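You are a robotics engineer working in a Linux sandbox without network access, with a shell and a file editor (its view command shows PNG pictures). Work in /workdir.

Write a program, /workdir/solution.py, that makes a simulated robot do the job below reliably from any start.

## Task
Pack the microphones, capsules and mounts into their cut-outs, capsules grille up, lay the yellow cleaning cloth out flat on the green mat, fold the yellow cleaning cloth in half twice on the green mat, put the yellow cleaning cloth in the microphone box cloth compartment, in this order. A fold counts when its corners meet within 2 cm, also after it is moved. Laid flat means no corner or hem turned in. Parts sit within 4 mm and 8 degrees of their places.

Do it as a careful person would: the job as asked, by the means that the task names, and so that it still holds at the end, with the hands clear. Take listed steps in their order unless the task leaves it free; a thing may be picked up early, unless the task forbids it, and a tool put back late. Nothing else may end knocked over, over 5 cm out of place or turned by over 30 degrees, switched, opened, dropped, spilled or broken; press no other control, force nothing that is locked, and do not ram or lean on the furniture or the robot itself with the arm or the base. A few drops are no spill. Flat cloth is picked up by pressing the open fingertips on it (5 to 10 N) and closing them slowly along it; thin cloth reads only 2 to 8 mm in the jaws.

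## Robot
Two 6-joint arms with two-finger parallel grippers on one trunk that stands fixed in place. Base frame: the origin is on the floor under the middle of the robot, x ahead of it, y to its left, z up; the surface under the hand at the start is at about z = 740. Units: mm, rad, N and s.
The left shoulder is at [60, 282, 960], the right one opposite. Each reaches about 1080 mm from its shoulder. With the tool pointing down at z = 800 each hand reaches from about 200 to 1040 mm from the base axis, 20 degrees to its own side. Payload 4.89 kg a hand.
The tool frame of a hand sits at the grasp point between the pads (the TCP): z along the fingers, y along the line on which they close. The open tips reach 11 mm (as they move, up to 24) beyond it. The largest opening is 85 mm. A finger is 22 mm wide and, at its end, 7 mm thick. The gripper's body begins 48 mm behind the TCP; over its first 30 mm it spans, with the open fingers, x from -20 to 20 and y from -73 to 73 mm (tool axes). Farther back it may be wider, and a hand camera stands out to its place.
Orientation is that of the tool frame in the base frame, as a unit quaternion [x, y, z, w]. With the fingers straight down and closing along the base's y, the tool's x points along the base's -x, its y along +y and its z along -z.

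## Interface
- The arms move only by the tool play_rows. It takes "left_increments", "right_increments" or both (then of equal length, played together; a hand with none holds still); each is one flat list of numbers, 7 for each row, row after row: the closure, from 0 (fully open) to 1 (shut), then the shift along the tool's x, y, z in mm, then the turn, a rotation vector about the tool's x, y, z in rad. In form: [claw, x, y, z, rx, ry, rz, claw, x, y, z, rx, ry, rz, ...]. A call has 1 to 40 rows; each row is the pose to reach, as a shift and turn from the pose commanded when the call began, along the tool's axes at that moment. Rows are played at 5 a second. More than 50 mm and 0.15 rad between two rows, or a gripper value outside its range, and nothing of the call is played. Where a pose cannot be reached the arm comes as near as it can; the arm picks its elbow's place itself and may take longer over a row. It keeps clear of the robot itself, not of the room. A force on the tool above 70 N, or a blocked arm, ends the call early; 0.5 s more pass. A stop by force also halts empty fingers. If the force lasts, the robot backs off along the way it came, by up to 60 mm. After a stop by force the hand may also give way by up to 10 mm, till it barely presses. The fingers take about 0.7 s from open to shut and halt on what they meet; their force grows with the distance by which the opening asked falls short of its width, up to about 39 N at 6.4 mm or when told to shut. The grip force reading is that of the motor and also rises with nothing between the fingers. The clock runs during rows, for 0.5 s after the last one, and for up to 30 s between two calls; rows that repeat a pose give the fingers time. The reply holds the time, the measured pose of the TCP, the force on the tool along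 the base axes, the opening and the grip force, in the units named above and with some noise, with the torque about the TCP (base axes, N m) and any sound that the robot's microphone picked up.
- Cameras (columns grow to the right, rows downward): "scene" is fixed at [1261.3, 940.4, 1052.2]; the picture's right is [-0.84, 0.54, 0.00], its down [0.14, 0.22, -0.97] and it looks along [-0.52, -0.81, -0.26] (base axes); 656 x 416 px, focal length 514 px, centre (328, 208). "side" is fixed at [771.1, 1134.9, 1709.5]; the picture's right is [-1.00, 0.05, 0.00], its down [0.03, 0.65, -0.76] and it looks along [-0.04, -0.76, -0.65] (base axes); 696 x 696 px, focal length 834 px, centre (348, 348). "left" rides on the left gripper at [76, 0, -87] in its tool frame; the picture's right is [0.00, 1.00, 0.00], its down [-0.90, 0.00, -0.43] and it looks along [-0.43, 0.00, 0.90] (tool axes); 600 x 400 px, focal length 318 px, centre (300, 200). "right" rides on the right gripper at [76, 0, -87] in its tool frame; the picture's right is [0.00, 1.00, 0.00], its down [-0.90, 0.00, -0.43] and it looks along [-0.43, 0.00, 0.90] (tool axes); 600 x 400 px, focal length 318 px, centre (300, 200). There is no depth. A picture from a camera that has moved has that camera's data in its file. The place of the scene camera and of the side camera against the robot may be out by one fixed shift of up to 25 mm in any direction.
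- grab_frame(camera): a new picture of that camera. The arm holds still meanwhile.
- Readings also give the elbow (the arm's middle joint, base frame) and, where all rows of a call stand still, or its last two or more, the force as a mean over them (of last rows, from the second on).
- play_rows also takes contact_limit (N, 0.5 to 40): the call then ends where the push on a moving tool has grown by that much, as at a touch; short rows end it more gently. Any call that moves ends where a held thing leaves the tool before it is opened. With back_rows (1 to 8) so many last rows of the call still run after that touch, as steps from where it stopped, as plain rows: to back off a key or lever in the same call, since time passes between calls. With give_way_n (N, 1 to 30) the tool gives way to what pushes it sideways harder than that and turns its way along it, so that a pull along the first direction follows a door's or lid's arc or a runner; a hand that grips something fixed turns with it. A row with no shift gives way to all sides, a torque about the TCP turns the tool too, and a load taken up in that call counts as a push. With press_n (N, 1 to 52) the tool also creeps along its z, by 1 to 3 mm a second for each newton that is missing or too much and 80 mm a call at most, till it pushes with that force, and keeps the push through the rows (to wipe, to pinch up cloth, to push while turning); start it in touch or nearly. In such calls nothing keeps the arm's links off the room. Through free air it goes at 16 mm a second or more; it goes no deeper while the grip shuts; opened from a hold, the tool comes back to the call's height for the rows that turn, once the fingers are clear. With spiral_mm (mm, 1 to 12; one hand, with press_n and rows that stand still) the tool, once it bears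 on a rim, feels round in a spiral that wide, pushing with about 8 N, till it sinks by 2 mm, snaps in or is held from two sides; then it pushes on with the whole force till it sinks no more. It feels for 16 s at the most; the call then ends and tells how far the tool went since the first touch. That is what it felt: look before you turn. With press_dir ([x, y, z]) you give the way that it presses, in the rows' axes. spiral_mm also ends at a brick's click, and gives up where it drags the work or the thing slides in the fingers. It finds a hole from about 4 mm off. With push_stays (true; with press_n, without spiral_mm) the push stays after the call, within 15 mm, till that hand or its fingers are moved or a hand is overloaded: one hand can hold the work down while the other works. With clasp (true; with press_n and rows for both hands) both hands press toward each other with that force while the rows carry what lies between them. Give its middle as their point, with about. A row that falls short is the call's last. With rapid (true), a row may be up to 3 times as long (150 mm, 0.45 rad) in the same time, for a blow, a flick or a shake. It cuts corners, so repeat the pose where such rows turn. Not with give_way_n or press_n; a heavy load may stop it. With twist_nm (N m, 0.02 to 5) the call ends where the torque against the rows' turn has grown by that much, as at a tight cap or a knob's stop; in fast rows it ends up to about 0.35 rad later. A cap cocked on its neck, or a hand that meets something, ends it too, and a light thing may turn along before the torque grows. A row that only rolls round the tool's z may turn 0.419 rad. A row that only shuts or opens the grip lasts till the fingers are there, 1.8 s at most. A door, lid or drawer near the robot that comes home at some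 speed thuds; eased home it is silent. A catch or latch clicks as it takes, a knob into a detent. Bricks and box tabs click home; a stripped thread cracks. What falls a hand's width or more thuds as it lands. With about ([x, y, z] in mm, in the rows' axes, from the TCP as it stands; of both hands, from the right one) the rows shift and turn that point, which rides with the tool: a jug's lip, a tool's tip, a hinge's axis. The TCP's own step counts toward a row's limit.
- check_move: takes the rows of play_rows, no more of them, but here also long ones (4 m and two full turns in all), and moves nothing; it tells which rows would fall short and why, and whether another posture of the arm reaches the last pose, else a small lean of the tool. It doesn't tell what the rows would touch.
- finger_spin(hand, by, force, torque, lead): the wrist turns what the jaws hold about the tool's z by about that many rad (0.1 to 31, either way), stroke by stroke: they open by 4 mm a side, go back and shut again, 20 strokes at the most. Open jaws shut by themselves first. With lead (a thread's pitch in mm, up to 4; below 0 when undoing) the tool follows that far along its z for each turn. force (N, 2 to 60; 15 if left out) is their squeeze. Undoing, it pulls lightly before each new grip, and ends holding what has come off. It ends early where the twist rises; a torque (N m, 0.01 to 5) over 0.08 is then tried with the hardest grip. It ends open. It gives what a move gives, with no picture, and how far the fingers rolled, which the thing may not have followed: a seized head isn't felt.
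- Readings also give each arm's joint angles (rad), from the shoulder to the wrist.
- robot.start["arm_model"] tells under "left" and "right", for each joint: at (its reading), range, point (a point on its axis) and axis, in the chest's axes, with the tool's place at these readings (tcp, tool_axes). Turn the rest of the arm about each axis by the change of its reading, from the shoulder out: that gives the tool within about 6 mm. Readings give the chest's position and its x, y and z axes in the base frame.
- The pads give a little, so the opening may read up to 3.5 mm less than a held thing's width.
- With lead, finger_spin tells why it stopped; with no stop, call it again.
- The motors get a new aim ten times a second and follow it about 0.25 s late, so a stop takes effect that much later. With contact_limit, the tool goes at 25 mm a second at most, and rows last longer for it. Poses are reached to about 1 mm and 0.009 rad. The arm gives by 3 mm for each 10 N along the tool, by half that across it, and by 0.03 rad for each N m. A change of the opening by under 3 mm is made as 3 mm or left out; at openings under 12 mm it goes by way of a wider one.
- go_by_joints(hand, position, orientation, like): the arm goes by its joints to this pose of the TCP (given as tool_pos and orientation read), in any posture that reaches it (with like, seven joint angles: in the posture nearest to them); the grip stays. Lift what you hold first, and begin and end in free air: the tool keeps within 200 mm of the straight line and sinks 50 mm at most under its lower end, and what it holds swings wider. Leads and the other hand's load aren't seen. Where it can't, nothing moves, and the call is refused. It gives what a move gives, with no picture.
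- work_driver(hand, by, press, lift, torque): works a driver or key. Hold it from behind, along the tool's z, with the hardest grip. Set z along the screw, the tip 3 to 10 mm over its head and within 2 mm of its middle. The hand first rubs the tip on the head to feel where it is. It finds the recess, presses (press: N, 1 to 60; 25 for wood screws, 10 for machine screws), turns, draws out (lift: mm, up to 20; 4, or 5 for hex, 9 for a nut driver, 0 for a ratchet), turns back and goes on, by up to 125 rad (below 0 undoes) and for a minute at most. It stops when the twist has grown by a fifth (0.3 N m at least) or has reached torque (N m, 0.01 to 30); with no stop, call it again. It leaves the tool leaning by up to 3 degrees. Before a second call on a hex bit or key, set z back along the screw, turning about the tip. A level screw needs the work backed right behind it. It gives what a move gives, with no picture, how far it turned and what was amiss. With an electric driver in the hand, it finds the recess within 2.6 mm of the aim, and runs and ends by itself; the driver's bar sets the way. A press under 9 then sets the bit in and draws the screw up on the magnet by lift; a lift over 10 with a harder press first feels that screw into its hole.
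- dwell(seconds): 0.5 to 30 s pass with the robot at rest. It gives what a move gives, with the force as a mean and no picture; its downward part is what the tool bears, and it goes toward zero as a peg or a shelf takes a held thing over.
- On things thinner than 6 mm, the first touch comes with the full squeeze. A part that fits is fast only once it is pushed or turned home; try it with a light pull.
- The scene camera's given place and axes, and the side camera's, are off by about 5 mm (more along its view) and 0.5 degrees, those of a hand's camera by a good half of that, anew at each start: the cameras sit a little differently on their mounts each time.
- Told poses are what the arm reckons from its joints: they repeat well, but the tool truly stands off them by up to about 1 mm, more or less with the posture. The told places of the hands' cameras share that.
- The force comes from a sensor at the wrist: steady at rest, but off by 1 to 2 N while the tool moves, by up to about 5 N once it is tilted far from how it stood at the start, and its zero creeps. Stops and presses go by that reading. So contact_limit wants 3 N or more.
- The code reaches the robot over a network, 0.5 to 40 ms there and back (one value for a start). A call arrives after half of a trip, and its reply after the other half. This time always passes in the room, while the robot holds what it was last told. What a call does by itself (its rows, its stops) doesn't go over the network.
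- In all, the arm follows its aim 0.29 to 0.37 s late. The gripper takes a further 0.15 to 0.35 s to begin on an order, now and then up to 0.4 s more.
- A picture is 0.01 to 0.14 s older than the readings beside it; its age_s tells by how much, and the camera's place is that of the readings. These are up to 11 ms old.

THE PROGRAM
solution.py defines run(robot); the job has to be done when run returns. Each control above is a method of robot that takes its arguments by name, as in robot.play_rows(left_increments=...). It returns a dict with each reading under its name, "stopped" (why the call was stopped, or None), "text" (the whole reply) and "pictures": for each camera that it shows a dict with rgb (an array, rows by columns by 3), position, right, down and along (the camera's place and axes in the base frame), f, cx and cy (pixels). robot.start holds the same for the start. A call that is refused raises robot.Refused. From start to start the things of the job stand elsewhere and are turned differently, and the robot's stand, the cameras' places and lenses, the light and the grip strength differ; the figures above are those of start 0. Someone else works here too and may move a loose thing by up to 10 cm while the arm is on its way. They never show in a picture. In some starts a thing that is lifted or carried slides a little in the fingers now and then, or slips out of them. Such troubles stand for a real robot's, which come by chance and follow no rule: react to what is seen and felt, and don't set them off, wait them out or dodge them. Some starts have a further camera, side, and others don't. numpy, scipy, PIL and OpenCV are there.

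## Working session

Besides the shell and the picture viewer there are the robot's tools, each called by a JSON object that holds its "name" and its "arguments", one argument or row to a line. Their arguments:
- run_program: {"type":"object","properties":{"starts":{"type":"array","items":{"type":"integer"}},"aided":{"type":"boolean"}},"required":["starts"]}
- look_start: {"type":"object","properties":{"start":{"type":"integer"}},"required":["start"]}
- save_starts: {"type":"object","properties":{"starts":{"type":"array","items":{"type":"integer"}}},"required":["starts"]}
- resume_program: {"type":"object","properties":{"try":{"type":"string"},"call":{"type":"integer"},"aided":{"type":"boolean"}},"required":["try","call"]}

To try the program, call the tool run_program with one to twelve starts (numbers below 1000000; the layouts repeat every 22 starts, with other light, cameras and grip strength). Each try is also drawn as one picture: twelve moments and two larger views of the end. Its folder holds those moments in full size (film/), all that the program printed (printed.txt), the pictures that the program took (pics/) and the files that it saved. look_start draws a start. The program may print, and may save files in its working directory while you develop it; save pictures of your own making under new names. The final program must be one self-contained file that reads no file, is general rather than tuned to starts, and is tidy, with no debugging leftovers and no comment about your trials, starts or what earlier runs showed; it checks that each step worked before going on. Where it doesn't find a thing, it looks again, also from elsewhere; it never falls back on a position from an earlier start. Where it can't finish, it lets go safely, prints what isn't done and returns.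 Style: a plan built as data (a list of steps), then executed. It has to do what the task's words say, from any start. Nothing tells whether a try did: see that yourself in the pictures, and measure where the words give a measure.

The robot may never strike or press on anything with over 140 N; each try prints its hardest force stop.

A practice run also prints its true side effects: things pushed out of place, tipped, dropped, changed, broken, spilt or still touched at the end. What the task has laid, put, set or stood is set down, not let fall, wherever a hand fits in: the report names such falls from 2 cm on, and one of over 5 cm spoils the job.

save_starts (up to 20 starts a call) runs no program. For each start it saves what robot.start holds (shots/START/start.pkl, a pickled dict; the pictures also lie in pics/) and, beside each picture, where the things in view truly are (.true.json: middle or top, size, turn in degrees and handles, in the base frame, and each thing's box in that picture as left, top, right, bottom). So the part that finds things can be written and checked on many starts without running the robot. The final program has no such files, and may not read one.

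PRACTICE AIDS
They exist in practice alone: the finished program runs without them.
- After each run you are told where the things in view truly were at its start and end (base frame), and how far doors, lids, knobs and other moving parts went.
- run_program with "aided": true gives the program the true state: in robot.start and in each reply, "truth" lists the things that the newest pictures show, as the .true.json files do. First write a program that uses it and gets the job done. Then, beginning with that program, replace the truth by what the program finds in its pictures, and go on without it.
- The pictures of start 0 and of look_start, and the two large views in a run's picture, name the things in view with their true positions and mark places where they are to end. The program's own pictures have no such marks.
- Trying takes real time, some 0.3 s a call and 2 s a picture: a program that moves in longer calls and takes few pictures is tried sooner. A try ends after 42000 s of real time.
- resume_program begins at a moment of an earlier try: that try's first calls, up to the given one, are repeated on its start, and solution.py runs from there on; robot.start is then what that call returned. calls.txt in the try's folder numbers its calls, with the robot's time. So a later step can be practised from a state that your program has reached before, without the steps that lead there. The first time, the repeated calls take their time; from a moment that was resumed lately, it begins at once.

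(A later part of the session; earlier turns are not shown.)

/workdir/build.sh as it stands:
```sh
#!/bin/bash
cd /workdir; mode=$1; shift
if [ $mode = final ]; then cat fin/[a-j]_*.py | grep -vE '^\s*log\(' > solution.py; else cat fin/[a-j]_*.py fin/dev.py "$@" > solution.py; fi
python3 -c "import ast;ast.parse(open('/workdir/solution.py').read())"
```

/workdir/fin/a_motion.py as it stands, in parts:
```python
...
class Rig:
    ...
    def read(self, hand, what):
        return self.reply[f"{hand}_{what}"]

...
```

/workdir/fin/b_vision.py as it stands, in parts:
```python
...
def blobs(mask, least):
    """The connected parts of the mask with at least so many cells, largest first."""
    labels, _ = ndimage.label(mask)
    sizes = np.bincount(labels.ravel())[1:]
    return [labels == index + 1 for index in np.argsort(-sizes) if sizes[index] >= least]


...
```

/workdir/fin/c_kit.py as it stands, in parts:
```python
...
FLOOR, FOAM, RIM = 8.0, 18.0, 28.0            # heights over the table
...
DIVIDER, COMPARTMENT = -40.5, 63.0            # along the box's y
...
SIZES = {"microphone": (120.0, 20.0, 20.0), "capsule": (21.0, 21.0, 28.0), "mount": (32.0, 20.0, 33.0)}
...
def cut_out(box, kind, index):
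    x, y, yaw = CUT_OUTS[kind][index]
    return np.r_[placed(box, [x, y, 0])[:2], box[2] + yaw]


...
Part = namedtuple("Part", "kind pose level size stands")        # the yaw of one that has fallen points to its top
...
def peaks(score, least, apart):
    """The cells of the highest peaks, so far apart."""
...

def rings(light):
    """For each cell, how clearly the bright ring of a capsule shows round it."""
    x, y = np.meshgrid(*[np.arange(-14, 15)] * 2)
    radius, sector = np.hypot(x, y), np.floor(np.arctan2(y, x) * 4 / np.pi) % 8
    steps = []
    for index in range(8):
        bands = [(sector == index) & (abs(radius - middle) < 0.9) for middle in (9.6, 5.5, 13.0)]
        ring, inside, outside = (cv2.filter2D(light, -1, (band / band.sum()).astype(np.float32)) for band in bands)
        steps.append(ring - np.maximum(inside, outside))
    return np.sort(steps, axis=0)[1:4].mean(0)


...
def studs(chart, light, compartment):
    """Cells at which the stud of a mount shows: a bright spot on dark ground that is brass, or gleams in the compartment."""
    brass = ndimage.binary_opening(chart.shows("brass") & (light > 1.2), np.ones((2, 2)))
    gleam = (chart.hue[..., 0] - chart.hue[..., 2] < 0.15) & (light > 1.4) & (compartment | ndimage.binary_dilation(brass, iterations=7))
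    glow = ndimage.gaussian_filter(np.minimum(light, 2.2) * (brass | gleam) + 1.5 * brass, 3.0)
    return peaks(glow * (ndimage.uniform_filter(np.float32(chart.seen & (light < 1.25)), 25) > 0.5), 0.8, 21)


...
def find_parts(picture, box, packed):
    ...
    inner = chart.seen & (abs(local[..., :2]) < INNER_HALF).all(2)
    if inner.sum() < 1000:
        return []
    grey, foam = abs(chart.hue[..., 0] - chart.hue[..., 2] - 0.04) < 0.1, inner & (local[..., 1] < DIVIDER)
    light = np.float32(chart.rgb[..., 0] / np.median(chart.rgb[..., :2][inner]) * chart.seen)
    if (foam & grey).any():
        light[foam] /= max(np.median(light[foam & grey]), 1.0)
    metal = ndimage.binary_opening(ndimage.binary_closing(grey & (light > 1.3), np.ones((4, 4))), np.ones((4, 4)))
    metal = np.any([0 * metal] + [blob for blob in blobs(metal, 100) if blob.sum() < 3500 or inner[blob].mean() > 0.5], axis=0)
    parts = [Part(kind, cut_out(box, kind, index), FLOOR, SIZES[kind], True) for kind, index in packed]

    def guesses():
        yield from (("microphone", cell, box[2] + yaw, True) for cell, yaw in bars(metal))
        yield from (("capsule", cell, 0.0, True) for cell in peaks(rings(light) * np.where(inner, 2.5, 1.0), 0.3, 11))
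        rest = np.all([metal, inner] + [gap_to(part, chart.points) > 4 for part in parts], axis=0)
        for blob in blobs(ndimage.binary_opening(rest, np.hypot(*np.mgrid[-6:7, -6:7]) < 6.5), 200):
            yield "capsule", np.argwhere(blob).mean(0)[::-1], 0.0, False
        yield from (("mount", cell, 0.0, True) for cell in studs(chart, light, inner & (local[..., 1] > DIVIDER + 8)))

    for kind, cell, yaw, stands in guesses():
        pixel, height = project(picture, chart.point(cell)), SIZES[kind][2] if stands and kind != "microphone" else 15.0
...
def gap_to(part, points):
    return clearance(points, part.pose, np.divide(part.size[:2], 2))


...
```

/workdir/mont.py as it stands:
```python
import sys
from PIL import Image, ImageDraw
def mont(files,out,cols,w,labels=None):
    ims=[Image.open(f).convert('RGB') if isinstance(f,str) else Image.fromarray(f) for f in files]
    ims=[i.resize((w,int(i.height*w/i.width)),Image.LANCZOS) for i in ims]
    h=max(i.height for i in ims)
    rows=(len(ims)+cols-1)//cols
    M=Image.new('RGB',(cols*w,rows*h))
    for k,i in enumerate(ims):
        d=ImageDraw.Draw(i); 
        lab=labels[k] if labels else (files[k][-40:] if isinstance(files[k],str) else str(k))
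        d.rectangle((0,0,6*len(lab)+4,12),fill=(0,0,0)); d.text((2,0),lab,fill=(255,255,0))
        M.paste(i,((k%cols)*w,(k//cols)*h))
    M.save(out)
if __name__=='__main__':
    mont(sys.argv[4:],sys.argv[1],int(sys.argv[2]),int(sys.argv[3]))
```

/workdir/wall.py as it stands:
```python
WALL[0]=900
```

```bash
cd /workdir; cat fin/i_fold.py; cat u4.py
```

```text
# ---------------------------------------------------------------- folding and stowing

RIDGE, TWO_LAYERS, FOUR_LAYERS = 1.2, 1.2, 2.15       # the least openings of fingers that hold these
HALF = 148.5                      # the width of the halved cloth, with its rounded crease
CREASE = -189.0                   # the mat's y at which the first crease is to lie
SCOOP = -0.85                     # the hands' tilt at the table's edge

# A point of the fingertips' course. The hand's body is tipped by `tilt` toward `line`, the direction of the closing line.
Station = namedtuple("Station", "point line tilt opening", defaults=[0.0])


def length_of(corners):
    near_right, far_right, far_left, near_left = corners
    return np.linalg.norm(far_right + far_left - near_right - near_left) / 2


def on_toe(toe, axes, opening):
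    """The pose of a tilted hand in which the pad of its lower finger ends at this point."""
    return toe + axes[:, 1] * np.sign(axes[2, 1]) * opening / 2 + axes[:, 2] * shortening(opening), axes, opening


class Folder(ClothHands):
    """Folds the cloth and stows it.

    A pinch from above takes the top layer alone. So it serves for the first fold only;
    after that the cloth is slid a little over the table's edge and taken there by its faces.
    """

    corners = None            # of the folded cloth as it was last seen, near right first

    def look(self, oblong):
        square = quadrangle(self.scene.see_cloth(*((360.0, 3.0, np.pi / 2) if oblong else (300.0, 5.0))), self.scene.mat)
        self.corners = np.array([corner.point for corner in square])
        return square

    def check_fold(self, length):
        """Looks whether the folded cloth has this length, and its width and full corners."""
        square = self.look(length > HALF)
        excess = np.array([corner.lengths[0] for corner in square]) - [length, HALF, length, HALF]
        log("MEASURED", excess, [round(corner.gap, 1) for corner in square])
        if excess.max() > 9 or excess.min() < -12 or max(corner.gap for corner in square) > 12:
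            raise Halt("the cloth's sides and corners do not meet as they should")

    def fold_once(self):
        """Pinches up the middle line, so that both halves hang down together, and draws them down on their side."""
        scene, way = self.scene, self.mat_axis(-1)
        corners = [corner.point for corner in quadrangle(scene.last_outline, scene.mat)]
        right, left = (corners[0] + corners[1]) / 2, (corners[2] + corners[3]) / 2
        middle = scene.on_mat(max(self.front() + 140, -20), CREASE + 15, 2 * LAYER + 0.7)
        along, length = unit(left - right), length_of(corners) / 2 - 20
        line = angle_of(along) + np.pi / 2
        twist, inward = wrap(angle_of(way) - line), {"left": -along, "right": along}
        spots = {"left": left - along * 17, "right": right + along * 17}

        def courses(tips):
            ends = {hand: middle + turn(UP * twist) @ at(tip - (left + right) / 2 - 1.5 * inward[hand], 0) for hand, tip in tips.items()}
            return {hand: descent(end, way, length, self.run_up(ends, way, length)) for hand, end in ends.items()}

        grips = self.plan({hand: [Hold(spot, line, 40.0)] for hand, spot in spots.items()}, twist, courses(spots))
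        if grips is None:
            raise Halt("the hands can't reach the line of the fold")
        ways = courses({hand: grip.tip for hand, grip in grips.items()})
        tops = {hand: course[0] + UP * 15 for hand, course in ways.items()}
        if not (self.pinch(grips, 1, 0.0, RIDGE) and self.hoist(grips, tops, tops["left"][2] - TABLE, 28.0) and self.carry(grips, ways, 25.0)):
            raise Halt("the hands lost the cloth")
        self.sweep(grips, {hand: course[-1] for hand, course in ways.items()}, 36.0)
        scene.cloth = middle - 60 * way
        self.check_fold(2 * HALF)

    def poses_along(self, courses):
        """For each hand the poses at its stations, all with one lean, which is as small as its reach allows; or None."""
        options = {hand: [] for hand in courses}
        for (hand, course), side, lean in itertools.product(courses.items(), (1, -1), np.arange(-0.6, 0.71, 0.05)):
            arm = self.arms[hand]
            poses = [(point, tilted(tool_down(line + side * np.pi / 2, side * lean), heading(line), tilt), opening)
                     for point, line, tilt, opening in course]
            rolls = np.array([arm.posture(*pose[:2])[1] for pose in poses])
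            if all(arm.reaches(*pose[:2], 3.0) for pose in poses) and abs(np.diff(rolls)).max() < 2.0:
                if room_at_box(self.scene.box, np.concatenate([arm.body(*pose) for pose in poses])) > 0:
                    options[hand].append((lean ** 2 + 0.01 * abs(rolls).max(), poses))
        for choice in sorted(itertools.product(*options.values()), key=lambda choice: sum(cost for cost, _ in choice)):
            poses = {hand: option[1] for hand, option in zip(options, choice)}
            if self.rig.gap(poses) > 4:
                log("POSES", [round(cost ** 0.5, 2) for cost, _ in choice])
                return poses
        return None

    def slide_to_edge(self, length, overhang):
        """Presses the open fingertips on the cloth of this length and slides it till it juts so far over the table's edge."""
        scene, rig = self.scene, self.rig
        goal = scene.on_mat(scene.edge - overhang + length, CREASE + HALF / 2)
        for attempt in range(5):
            near_right, far_right, far_left, near_left = self.corners
            if abs(np.linalg.norm(far_left - far_right) - HALF) > 14 or not -overhang < length_of(self.corners) - length < 10:
                break
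            far, axis = (far_right + far_left) / 2, unit(far_right + far_left - near_right - near_left)
            twist = wrap(scene.mat[2] - angle_of(axis))
            log("SLIDE", (within(scene.mat, far) - within(scene.mat, goal))[:2], round(np.degrees(twist), 1))
            if (abs(within(scene.mat, far) - within(scene.mat, goal))[:2] < [4 + attempt, 6 + attempt]).all() and abs(twist) < 0.05:
                return
            offsets = {hand: corner - far - axis * (length - overhang - 42) + np.cross(UP, axis) * inset
                       for hand, corner, inset in (("left", far_left, -20), ("right", far_right, 20))}
            shifts = {hand: goal + turn(UP * twist) @ offset - far - offset for hand, offset in offsets.items()}
            poses = self.poses_along({hand: [Station(far + offset + share * shifts[hand] + UP * rise, scene.mat[2], 0.0, 40.0)
                                             for share, rise in ((0, 80), (0, 12), (1, 12))] for hand, offset in offsets.items()})
            if poses is None:
                raise Halt("the hands can't reach the folded cloth")
            must(rig.move(**{hand: [self.raised(hand), over] + [self.low(hand, at(spot, TABLE + rise), axes, 40.0) for rise in (25, 12, 4, 4)]
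                             for hand, (over, (spot, axes, _), _) in poses.items()}))
            shares = [0] * 7 + list(np.linspace(0, 1, 3 + int(max(map(np.linalg.norm, shifts.values())) / 14))) + [1, 1]
            rig.play({hand: [(arm.tip + share * shifts[hand], arm.axes, 40.0) for share in shares] for hand, arm in self.arms.items()}, press_n=6)
            rig.move(step=15, **{hand: [(arm.tip + UP * 10,), (arm.tip + UP * 70,)] for hand, arm in self.arms.items()})
            scene.cloth = goal - self.mat_axis() * length / 2
            self.look(length > 1.5 * HALF)
        raise Halt("the cloth does not slide to the table's edge as it is")

    def scoop(self, y):
        """The stations at which a hand comes down before the table's edge, reaches under the jutting cloth and holds it."""
        scene = self.scene
        return [Station(scene.on_mat(scene.edge + x, y, z), scene.mat[2], SCOOP, opening)
                for x, z, opening in ((-20, 85, 70.0), (-20, -15, 70.0), (22, -15, 70.0), (-6, 4, 0.0))]

    def take_at_edge(self, poses, least):
        """Raises the jutting cloth on the lower fingers and shuts the upper ones on it; lets go again unless both hold all its layers."""
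        rig, ahead = self.rig, self.mat_axis()

        def ways(*steps):
            return {hand: [on_toe(own[3][0] + ahead * (x - 11 * abs(own[3][1][:, 0] @ ahead)) + UP * z, own[3][1], opening)
                           for x, z, opening in steps] for hand, own in poses.items()}

        must(rig.move(**{hand: [self.raised(hand)] + way for hand, way in ways((-40, 60, 70.0), (-40, -40, 70.0)).items()}))
        rising = [(0, -34, 70.0), (-8, -22, 62.0), (-8, -8, 48.0)] + [(0, 0, opening) for opening in (36, 28, 20, 13, GATHERED)]
        if not (rig.move(step=12, hold=1, **ways((0, -40, 70.0))) or rig.move(step=8, **ways(*rising))):
            self.shut(HANDS)
            log("EDGE", [(rig.read(hand, "opening"), rig.read(hand, "grip_force")) for hand in HANDS])
            if all(self.holds(hand, least) for hand in HANDS):
                return True
        rig.move(step=12, **ways((0, 0, 36.0), (-4, -30, 70.0), (-40, -40, 70.0), (-40, 60, 70.0)))
        return False

    def lay_down(self, poses, way, opening):
        """Brings the held end along the poses to where it is to lie, opens the upper fingers and draws the hands off it."""
        if not self.follow(poses, 23.0):
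            raise Halt("the hands lost the cloth")
        ways = {}
        for hand, arm in self.arms.items():
            tip = on_toe(arm.tip + UP, arm.axes, opening)[0]
            ways[hand] = [(tip, None, opening)] + [(tip + way * out + UP * rise,) for out, rise in ((20, 4), (30, 22), (30, 60))]
        self.rig.move(step=10, **ways)

    def fold_again(self):
        """Takes the halved cloth by its near end and brings that over to its far end."""
        scene, corners = self.scene, self.corners
        lengths = {"left": np.linalg.norm(corners[2] - corners[3]), "right": np.linalg.norm(corners[1] - corners[0])}
        for overhang in (25.0, 31.0, 28.0):
            self.slide_to_edge(length_of(corners), overhang)
            near_right, far_right, far_left, near_left = within(scene.mat, self.corners)
            sides = {"left": (near_left[1] - 12, far_left - [0, 12, 0]), "right": (near_right[1] + 12, far_right + [0, 12, 0])}
            poses = next(filter(None, (self.poses_along({hand: self.flip(*side, lengths[hand], tilt) for hand, side in sides.items()})
                                       for tilt in (0.5, 0.42, 0.35, 0.2))), None)
            if poses is None:
                raise Halt("the hands can't reach under the cloth")
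            if self.take_at_edge(poses, TWO_LAYERS):
                self.lay_down({hand: own[4:-2] + [self.low(hand, at(own[-2][0], TABLE + 5.5), own[-2][1])] for hand, own in poses.items()},
                              self.mat_axis(), 16.0)
                scene.cloth = self.corners[1:3].mean(0) - self.mat_axis() * HALF / 2
                return self.check_fold(HALF)
            self.look(True)
        raise Halt("the hands do not get both layers")

    def flip(self, y, far, length, tilt):
        """The stations that bring the near end of a side of this length, taken at this y, to its far end; the last is for letting go."""
        scene, start = self.scene, self.scene.edge - 5.5
        end = 2 * far[0] - length - start + 1
        hinge, radius = (start + end) / 2 + 6, (end - start) / 2 - 8
        arc = [(hinge - radius * np.cos(angle), radius * np.sin(angle), angle / np.pi, leaning)
               for angle, leaning in ((0.39, -0.6), (1.03, -0.3), (1.57, 0.0), (2.1, tilt / 2), (2.65, tilt))]
        return self.scoop(y) + [Station(scene.on_mat(x, y + share * (far[1] - y), z), scene.mat[2], leaning)
                                for x, z, share, leaning in arc + [(end, 14, 1.0, tilt), (end + 24, 36, 1.0, tilt)]]

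    def stow(self):
        """Takes the folded cloth by its second crease, lets it hang and draws it into the compartment."""
        scene, length = self.scene, length_of(self.corners)
        for overhang in (28.0, 33.0, 25.0):
            self.slide_to_edge(length, overhang)
            scene.inspect()
            ways = [heading(scene.box[2] + quarter * np.pi / 2) for quarter in range(4)]
            costs = [abs(wrap(angle_of(way) - scene.mat[2] - np.pi - 0.7)) + more for way, more in zip(ways, (0.0, 0.9, 0.0, 0.6))]
            plans = ((ways[index], self.poses_along(self.into_box(ways[index], tilt)))
                     for tilts in ((0.52, 0.42), (0.3, 0.62)) for index in np.argsort(costs) for tilt in tilts)
            way, poses = next((plan for plan in plans if plan[1]), (None, None))
            if poses is None:
                raise Halt("the hands can't bring the cloth to the box")
            log("STOW", round(np.degrees(wrap(angle_of(way) - scene.mat[2] - np.pi))), round(np.degrees(angle_of(way) - scene.box[2])) % 360, round(poses["left"][-1][1][2, 1], 2))
            if self.take_at_edge(poses, FOUR_LAYERS):
                scene.cloth = at(compartment_of(scene.box), TABLE)
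                self.lay_down({hand: own[4:-1] for hand, own in poses.items()}, way, 36.0)
                return self.check_stowed()
            self.look(False)
        raise Halt("the hands do not get all layers")

    def into_box(self, way, tilt):
        """For each hand the stations from the table's edge into the compartment, leading this way; the last is for letting go."""
        scene, ahead, corners = self.scene, self.scene.mat[2], within(self.scene.mat, self.corners)
        length, twist = corners[1:3, 0].mean() - scene.edge + 3, wrap(angle_of(way) - ahead - np.pi)
        y, half = (corners[3, 1] + corners[0, 1]) / 2, (corners[3, 1] - corners[0, 1]) / 2 - 12
        end = placed(scene.box, [0, COMPARTMENT + 6, FLOOR + 14]) + way * (length - HALF / 2 - 4)
        above, *down = descent(end, way, length, 85)
        swing = np.linspace(scene.on_mat(scene.edge + 100, y, length + 25), above + UP * 25, 5)
        middle = [Station(scene.on_mat(scene.edge + 20, y, 50), ahead, -0.6)]
        middle += [Station(point, ahead + share * twist, -tilt) for point, share in zip(swing, np.linspace(0, 1, 5))]
        middle += [Station(point, ahead + twist, -tilt) for point in down]
        middle += [Station(end + way * 14 + UP * 14, ahead + twist, -tilt, 36.0)]
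        return {hand: self.scoop(y + side * half) + [station._replace(point=station.point + side * half * heading(station.line + np.pi / 2))
                                                     for station in middle] for hand, side in zip(HANDS, (1, -1))}

    def check_stowed(self):
        """Looks whether the cloth lies within the compartment and is still as small as it was folded."""
        for attempt in range(3):
            picture = self.scene.inspect(attempt)
            compartment = compartment_of(self.scene.box)
            outline, whole = yellow_area(picture, compartment, height=FLOOR + 6)
            if outline is not None and whole:
                size = cv2.minAreaRect(np.float32(outline[:, :2]))[1]
                log("STOWED", np.array(size), round(clearance(outline, compartment, COMPARTMENT_HALF).max(), 1), round(area_of(outline) / HALF ** 2, 2))
                if clearance(outline, compartment, COMPARTMENT_HALF).max() < 4 and HALF - 25 < min(size) and max(size) < HALF + 13:
                    return
        raise Halt("the cloth does not lie folded in its compartment")
"""Event table for final-form runs."""
import sys,glob,re,numpy as np
run=sys.argv[1]; ds=[f'runs/{run}_start{s}' for s in sys.argv[2:]] or sorted(glob.glob(f'runs/{run}_*'))
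for d in ds:
    out=[]; t=0
    for l in open(d+'/log.txt'):
        l=l.strip(); m=re.match(r'#\d+ t=([\d.]+)',l)
        if m: t=float(m[1])
        if l.startswith('STAGE'):
            s=eval(l[6:])
            if s['name']=='look': out.append(f"[{s['pic']}:{s.get('area',0):.2f}{'/'+'.'.join(str(int(max(g,0))) for g in s['gaps']) if s.get('area',0)>.85 else ''}]")
            else: out.append(f"<{s['name']} p{s['pic']} sp{s['spread']:.0f} top{s['top']:.0f}>")
        elif l.startswith('STEP lay'): out.append(f'\n  LAY@{t:.0f}')
        elif l.startswith('SPREAD'): w=l.split(); out.append(f"S{w[1]}:{w[2]}")
        elif l.startswith(('DRAW','FETCH')): out.append(l.split()[0])
        elif l.startswith(('LOST','MEET','EDGE','SLIDE','STOW','MEASURED','Trace','lost it')): out.append(re.sub(r'\s+',' ',l)[:75])
        elif l.startswith('FAILED'): out.append('FAIL '+l[7:22])
        elif l.startswith('PINCH') and (l.split()[1]!='0' or l.split()[2]!='1'): out.append('P'+re.sub(r"[ '{}]|eft|ight",'',l[6:]))
    print(d[14:],int(d[14:])%22,' '.join(out),f'END {t:.0f}')
```

```bash
cd /workdir; python3 - <<'E'
s=open('fin/c_kit.py').read()
s=s.replace('''        rest = np.all([metal, inner] + [gap_to(part, chart.points) > 4 for part in parts], axis=0)
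        for blob in blobs(ndimage.binary_opening(rest, np.hypot(*np.mgrid[-6:7, -6:7]) < 6.5), 200):
            yield "capsule", np.argwhere(blob).mean(0)[::-1], 0.0, False
        yield from (("mount", cell, 0.0, True) for cell in studs(chart, light, inner & (local[..., 1] > DIVIDER + 8)))
''','''        rest = np.all([metal, inner] + [gap_to(part, chart.points) > 4 for part in parts], axis=0)
        for blob in blobs(ndimage.binary_opening(rest, disc), 200):
            yield "capsule", np.argwhere(blob).mean(0)[::-1], 0.0, False
        apart = ~ndimage.binary_dilation(ndimage.binary_opening(metal, disc), iterations=4)
        yield from (("mount", cell, 0.0, True) for cell in studs(chart, light * apart, inner & (local[..., 1] > DIVIDER + 8)))
''')
s=s.replace('''    parts = [Part(kind, cut_out(box, kind, index), FLOOR, SIZES[kind], True) for kind, index in packed]
''','''    parts = [Part(kind, cut_out(box, kind, index), FLOOR, SIZES[kind], True) for kind, index in packed]
    disc = np.hypot(*np.mgrid[-6:7, -6:7]) < 6.5
''')
open('fin/c_kit.py','w').write(s)
E
(time OMP_NUM_THREADS=1 python3 u22.py 039 30) 2>&1 | tail -22;  (time OMP_NUM_THREADS=1 python3 u22.py 041) 2>&1 | tail -42
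```

```text
2204:14 FALSE cap [-70.0, 150.0] False
2204:27 FALSE mou [-45.0, 139.0] True
2218:12 MISS mou [-56, 8, 24] t0
2219:23c FALSE cap [76.0, -102.0] False
2220:10 OK mic [-26, 59, 18] t90 d6; OK mic [-18, 114, 18] t90 d17
2220:12 FALSE mou [25.0, 43.0] True
Counter({'n': 664, 'FALSE': 6, 'MISS': 2, 'OK': 2})

real	1m40.840s
user	3m15.479s
sys	0m2.736s
2223:8 MISS mou [-55, 6, 24] t0
2223:13c OK cap [45, -82, 28] t88 d8
2225:13c OK cap [106, 3, 18] t90 d6; FALSE mou [107.0, -13.0] True
2225:17 OK mic [-42, -78, 24] t85 d5; MISS mou [78, -66, 34] t0
2225:20 FALSE cap [62.0, -110.0] False
2226:15 MISS mou [75, 18, 20] t121
2226:16c MISS mou [75, 18, 20] t121
2226:21c OK mic [-40, 8, 30] t101 d7
2228:9 FALSE mic [18.0, 186.0] True; FALSE mic [78.0, 275.0] True
2228:21c OK mic [60, 107, 28] t90 d5
2230:15 OK mou [57, -59, 40] t19 d7
2230:17 OK mou [57, -60, 40] t19 d6
2230:18 MISS mou [45, -72, 34] t0
2231:10c OK mic [-34, -14, 33] t104 d16
2231:18 OK cap [90, -66, 24] t119 d7; OK mou [46, -78, 30] t31 d6
2231:20 OK cap [89, -66, 24] t119 d7
2231:23 OK cap [89, -67, 24] t119 d6; OK mou [45, -78, 30] t31 d7
2231:24 OK cap [89, -66, 24] t119 d8; FALSE cap [23.0, -127.0] False
2233:11 FALSE cap [-43.0, 145.0] False
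2233:12 FALSE cap [66.0, -103.0] False
2233:22 OK mou [5, -80, 30] t29 d8
2233:23c OK mic [-38, -71, 28] t90 d8
2235:9 OK mic [-37, -23, 34] t106 d6
2235:10c OK mic [-37, -23, 34] t106 d11
2235:21 OK mou [86, -124, 34] t0 d6
2238:11 FALSE cap [-103.0, -89.0] False
2238:17 FALSE cap [-101.0, -90.0] False
2238:23 MISS mou [34, -78, 34] t0
2239:21 MISS mou [10, -61, 40] t22
2239:22c MISS mou [9, -60, 40] t22
Counter({'n': 667, 'OK': 25, 'MISS': 20, 'FALSE': 16})

real	0m58.775s
user	1m54.821s
sys	0m0.497s
```

```bash
cd /workdir; python3 - <<'E'
s=open('fin/c_kit.py').read()
s=s.replace('''        apart = ~ndimage.binary_dilation(ndimage.binary_opening(metal, disc), iterations=4)
''','''        apart = ~ndimage.binary_dilation(large(ndimage.binary_opening(metal, disc), 500), iterations=4)
''')
s=s.replace('''def rings(light):''','''def large(mask, least):
    return np.any([0 * mask] + blobs(mask, least), axis=0)


def rings(light):''')
s=s.replace('''    metal = np.any([0 * metal] + [blob for blob in blobs(metal, 100) if blob.sum() < 3500 or inner[blob].mean() > 0.5], axis=0)
''','''    metal &= inner | ~large(metal & ~inner, 3500)
''')
open('fin/c_kit.py','w').write(s)
E
(time OMP_NUM_THREADS=1 python3 u22.py 039 30) 2>&1 | tail -12;  (time OMP_NUM_THREADS=1 python3 u22.py 041) 2>&1 | tail -36
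```

```text
2204:14 FALSE cap [-70.0, 150.0] False; FALSE mou [-47.0, 139.0] True
2219:23c FALSE cap [76.0, -102.0] False
2220:10 OK mic [-26, 59, 18] t90 d6; OK mic [-18, 114, 18] t90 d17
2220:12 FALSE mou [25.0, 43.0] True
Counter({'n': 664, 'FALSE': 6, 'OK': 2})

real	1m38.276s
user	3m10.006s
sys	0m3.569s
2225:13c OK cap [106, 3, 18] t90 d6; FALSE mou [107.0, -12.0] True
2225:17 OK mic [-42, -78, 24] t85 d5; MISS mou [78, -66, 34] t0
2225:20 FALSE cap [62.0, -110.0] False
2226:15 MISS mou [75, 18, 20] t121
2226:16c MISS mou [75, 18, 20] t121
2226:21c OK mic [-40, 8, 30] t101 d7
2228:9 FALSE mic [18.0, 186.0] True
2228:21c OK mic [60, 107, 28] t90 d5
2230:15 OK mou [57, -59, 40] t19 d7
2230:17 OK mou [57, -60, 40] t19 d6
2230:18 MISS mou [45, -72, 34] t0
2231:10c OK mic [-34, -14, 33] t104 d16
2231:18 OK cap [90, -66, 24] t119 d7; OK mou [46, -78, 30] t31 d6
2231:20 OK cap [89, -66, 24] t119 d7
2231:23 OK cap [89, -67, 24] t119 d6; OK mou [45, -78, 30] t31 d7
2231:24 OK cap [89, -66, 24] t119 d8; FALSE cap [23.0, -127.0] False
2233:11 FALSE cap [-43.0, 145.0] False
2233:12 FALSE cap [66.0, -103.0] False
2233:22 OK mic [-38, -71, 28] t90 d7; MISS mou [5, -80, 30] t29
2233:23c OK mic [-38, -71, 28] t90 d9
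2235:9 OK mic [-37, -23, 34] t106 d6
2235:10c OK mic [-37, -23, 34] t106 d11
2235:21 OK mou [86, -124, 34] t0 d6
2238:11 FALSE cap [-103.0, -89.0] False
2238:17 FALSE cap [-101.0, -90.0] False
2238:23 MISS mou [34, -78, 34] t0
2239:12 FALSE mou [77.0, 10.0] True
2239:13c FALSE mou [77.0, 8.0] True
2239:15 FALSE mou [78.0, 9.0] True
2239:21 MISS mou [10, -61, 40] t22
2239:22c MISS mou [9, -60, 40] t22
Counter({'n': 667, 'OK': 25, 'FALSE': 19, 'MISS': 18})

real	0m54.653s
user	1m45.919s
sys	0m1.666s
```

```bash
cd /workdir
cat > solution.py <<'E'
import time
def run(robot):
    print(time.time())
    for _ in range(2): robot.dwell(seconds=10)
    print(time.time())
E
```

```text
(no output)
```

{"name": "run_program", "arguments": {
  "starts": [0],
  "aided": true
}}

```text
start 0: the program ran to its end; ended at 21 s after 2 calls; force stops 0; side effects: none; picture: runs/043_start0/film.png
truly, at the start (base frame, mm): microphone box middle [550.0, 83.0, 754.0], turned -49.0 degrees; pencil microphone middle [579.0, 141.0, 758.0], turned 45.0 degrees; microphone capsule middle [644.0, 61.0, 762.0], turned 131.0 degrees; swivel mount middle [520.0, 130.0, 764.0], turned 37.0 degrees; pencil microphone middle [625.0, 171.0, 758.0], turned 38.0 degrees; microphone capsule middle [688.0, 99.0, 762.0], turned 131.0 degrees; swivel mount middle [575.0, 65.0, 764.0], turned 44.0 degrees; yellow cleaning cloth middle [1033.0, 566.0, 756.0], its own corners [[1016.0, 436.0, 741.0], [1052.0, 541.0, 742.0], [1080.0, 676.0, 742.0], [947.0, 553.0, 742.0]], 31% lying open; green mat top [845.0, 279.0, 740.0], turned -135.0 degrees; microphone box cloth compartment top [598.0, 124.0, 748.0], turned -49.0 degrees; blue jack lead middle [543.0, -260.0, 743.0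]; red jack lead middle [592.0, -210.0, 743.0]; blue jack plug middle [637.0, -329.0, 747.0], turned -135.0 degrees; blue jack plug middle [612.0, -354.0, 747.0], turned -135.0 degrees; red jack plug middle [661.0, -305.0, 747.0], turned -135.0 degrees; red jack plug middle [687.0, -279.0, 747.0], turned -135.0 degrees
truly, at the end (base frame, mm): microphone box middle [550.0, 83.0, 754.0], turned -49.0 degrees; pencil microphone middle [579.0, 141.0, 758.0], turned 45.0 degrees; microphone capsule middle [644.0, 61.0, 762.0], turned 131.0 degrees; swivel mount middle [520.0, 130.0, 764.0], turned 37.0 degrees; pencil microphone middle [625.0, 171.0, 758.0], turned 38.0 degrees; microphone capsule middle [688.0, 99.0, 762.0], turned 131.0 degrees; swivel mount middle [575.0, 65.0, 764.0], turned 44.0 degrees; yellow cleaning cloth middle [1033.0, 566.0, 756.0], its own corners [[1016.0, 436.0, 741.0], [1052.0, 541.0, 742.0], [1080.0, 676.0, 742.0], [947.0, 553.0, 742.0]], 31% lying open; green mat top [845.0, 279.0, 740.0], turned -135.0 degrees; microphone box cloth compartment top [598.0, 124.0, 748.0], turned -49.0 degrees; blue jack lead middle [543.0, -260.0, 743.0]; red jack lead middle [592.0, -210.0, 743.0]; blue jack plug middle [637.0, -329.0, 747.0], turned -135.0 degrees; blue jack plug middle [612.0, -354.0, 747.0], turned -135.0 degrees; red jack plug middle [661.0, -305.0, 747.0], turned -135.0 degrees; red jack plug middle [687.0, -279.0, 747.0], turned -135.0 degrees
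1798519763.8506267
1798519830.1934843
```

{"name": "run_program", "arguments": {
  "starts": [1],
  "aided": true
}}

```text
start 1: the program ran to its end; ended at 21 s after 2 calls; force stops 0; side effects: none; picture: runs/044_start1/film.png
truly, at the start (base frame, mm): microphone box middle [725.0, 58.0, 754.0], turned -124.0 degrees; pencil microphone middle [788.0, 46.0, 758.0], turned -30.0 degrees; microphone capsule middle [730.0, -39.0, 762.0], turned 56.0 degrees; swivel mount middle [762.0, 100.0, 764.0], turned -38.0 degrees; pencil microphone middle [830.0, 9.0, 758.0], turned -37.0 degrees; microphone capsule middle [778.0, -71.0, 762.0], turned 56.0 degrees; swivel mount middle [715.0, 29.0, 764.0], turned -31.0 degrees; yellow cleaning cloth middle [1033.0, 603.0, 757.0], its own corners [[1017.0, 489.0, 741.0], [1040.0, 585.0, 740.0], [1072.0, 719.0, 743.0], [953.0, 560.0, 742.0]], 29% lying open; green mat top [845.0, 350.0, 740.0], turned -135.0 degrees; microphone box cloth compartment top [777.0, 23.0, 748.0], turned -124.0 degrees; red jack plug middle [661.0, -234.0, 747.0], turned -135.0 degrees; blue jack plug middle [637.0, -258.0, 747.0], turned -135.0 degrees; red jack plug middle [687.0, -209.0, 747.0], turned -135.0 degrees; blue jack plug middle [612.0, -284.0, 747.0], turned -135.0 degrees; red jack lead middle [592.0, -140.0, 743.0]; blue jack lead middle [543.0, -189.0, 743.0]
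truly, at the end (base frame, mm): microphone box middle [725.0, 58.0, 754.0], turned -124.0 degrees; pencil microphone middle [788.0, 46.0, 758.0], turned -30.0 degrees; microphone capsule middle [730.0, -39.0, 762.0], turned 56.0 degrees; swivel mount middle [762.0, 100.0, 764.0], turned -38.0 degrees; pencil microphone middle [830.0, 9.0, 758.0], turned -37.0 degrees; microphone capsule middle [778.0, -71.0, 762.0], turned 56.0 degrees; swivel mount middle [715.0, 29.0, 764.0], turned -31.0 degrees; yellow cleaning cloth middle [1033.0, 603.0, 757.0], its own corners [[1017.0, 489.0, 741.0], [1040.0, 585.0, 740.0], [1072.0, 719.0, 743.0], [953.0, 560.0, 742.0]], 29% lying open; green mat top [845.0, 350.0, 740.0], turned -135.0 degrees; microphone box cloth compartment top [777.0, 23.0, 748.0], turned -124.0 degrees; red jack plug middle [661.0, -234.0, 747.0], turned -135.0 degrees; blue jack plug middle [637.0, -258.0, 747.0], turned -135.0 degrees; red jack plug middle [687.0, -209.0, 747.0], turned -135.0 degrees; blue jack plug middle [612.0, -284.0, 747.0], turned -135.0 degrees; red jack lead middle [592.0, -140.0, 743.0]; blue jack lead middle [543.0, -189.0, 743.0]
1798519900.0273366
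1798519968.5060644
```

```bash
cd /workdir; ./build.sh dev wall.py; cat fake6.py | head -70; (time OMP_NUM_THREADS=1 timeout 500 python3 fake6.py 3 8) 2>&1 | tail -20
```

```text
"""Dry run of the final-form program on a painted world."""
from fake2 import *
import time,re
from multiprocessing import Pool
def one(n):
    f=Fake2(int(n)); d=f'/tmp/f{n}'; os.makedirs(d,exist_ok=True); os.chdir(d); os.environ['W']='2.9'
    G={}; exec(compile(open('/workdir/solution.py').read(),'/workdir/solution.py','exec'),G); S,P,F,D=(G[k] for k in('Scene','Packer','Flattener','Folder'))
    def lb(j): j.box=f.box.copy(); j.errors['left']=np.zeros(6)
    def insp(j,a=0): f.box=j.box; return j.look('left',j.box,340)
    S.locate_box=lb; S.calibrate=lambda j,h:j.errors.setdefault(h,np.zeros(6)); S.inspect=insp; S.track_box=lambda j,p:True; P.pack=lambda j,a,b:None; P.check=lambda j:None; D.check_stowed=lambda j:None
    c=np.array(layout(n)['yellow cleaning cloth'][0]['own_corners'],float); heap=cv2.convexHull(np.float32(dv.within(f.mat,np.r_[c,[c[:3].mean(0)+[60,-10,0]]])[:,:2]))[:,0].astype(float)
    see=S.see_cloth; k=[0]; x0=-110 if n==15 else -170; y0=-184
    def ear(i):
        s=square(x0,y0,294,294); p=s[i]; return np.array([*s[:i],p+.1*(s[i-1]-p),p+.1*(s[(i+1)%4]-p),*s[i+1:]])
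    polys=[heap,np.array([(x0+230,-205),(x0+260,-60),(x0+200,190),(x0+60,30)],float),ear(2),ear(0),ear(1),square(x0,y0,294,294),square(max(x0+140,-20)-150,-190,299,149),square(-239,-189,299,149),square(-89,-189,149,149),square(-240,-189,143,149)]
    def see2(j,*a):
        f.poly=polys[min(k[0],9)]; k[0]+=1; return see(j,*a)
    S.see_cloth=see2
    pr=f.play_rows
    def pr2(**kw):
        st=None
        if kw.get('contact_limit')==3: kw['left_increments']=kw['left_increments'][:28]; st='touch'
        return dict(pr(**kw),stopped=st,left_grip_force=20,right_grip_force=20)
    f.play_rows=pr2; t=time.time()
    G['MOST_FAILURES']=1; G['run'](f); L=open('log.txt').read().split('\n'); out=[]
    for l in L:
        m=re.match(r'(SPREAD \S+ \S+|DRAW|FETCH \w+|POSES.*|STOW .*|edge.*|LOST.*|MEET.*|FAILED.*|Trace.*|  File.*|\w*Error.*|parking.*)',l)
        if m: out.append(m[1].replace('SPREAD ','S').replace('DRAPE True','D'))
    return f'{n} t={f.t:.0f} cpu={time.time()-t:.0f} '+'; '.join(out)[:600]
if __name__=='__main__':
    with Pool(2) as p:
        for r in p.imap(one,[int(a) for a in sys.argv[1:]] or range(22)): print(r,flush=True)
3 t=323 cpu=15 parking [  60.5 -368. ] [ 186.4 -127.3   -0.1   -5. ]; edge -213.0; DRAW; S-1 -36; S1 90; S1 0; S-1 0; POSES [0.22, 0.15]; POSES [0.18, 0.5]; POSES [0.22, 0.15]; POSES [0.19, 0.2]; POSES [0.2, 0.52]; STOW 93 0 0.5
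8 t=320 cpu=15 parking [  11.5 -364.7] [ 204.1 -126.6   21.9  -10. ]; edge -213.0; DRAW; S-1 -36; S1 90; S1 0; S-1 0; POSES [0.22, 0.15]; POSES [0.34, 0.5]; POSES [0.22, 0.16]; POSES [0.22, 0.15]; POSES [0.17, 0.34]; STOW 92 0 0.5
All steps are done.
All steps are done.

real	0m15.578s
user	0m29.587s
sys	0m0.652s
```

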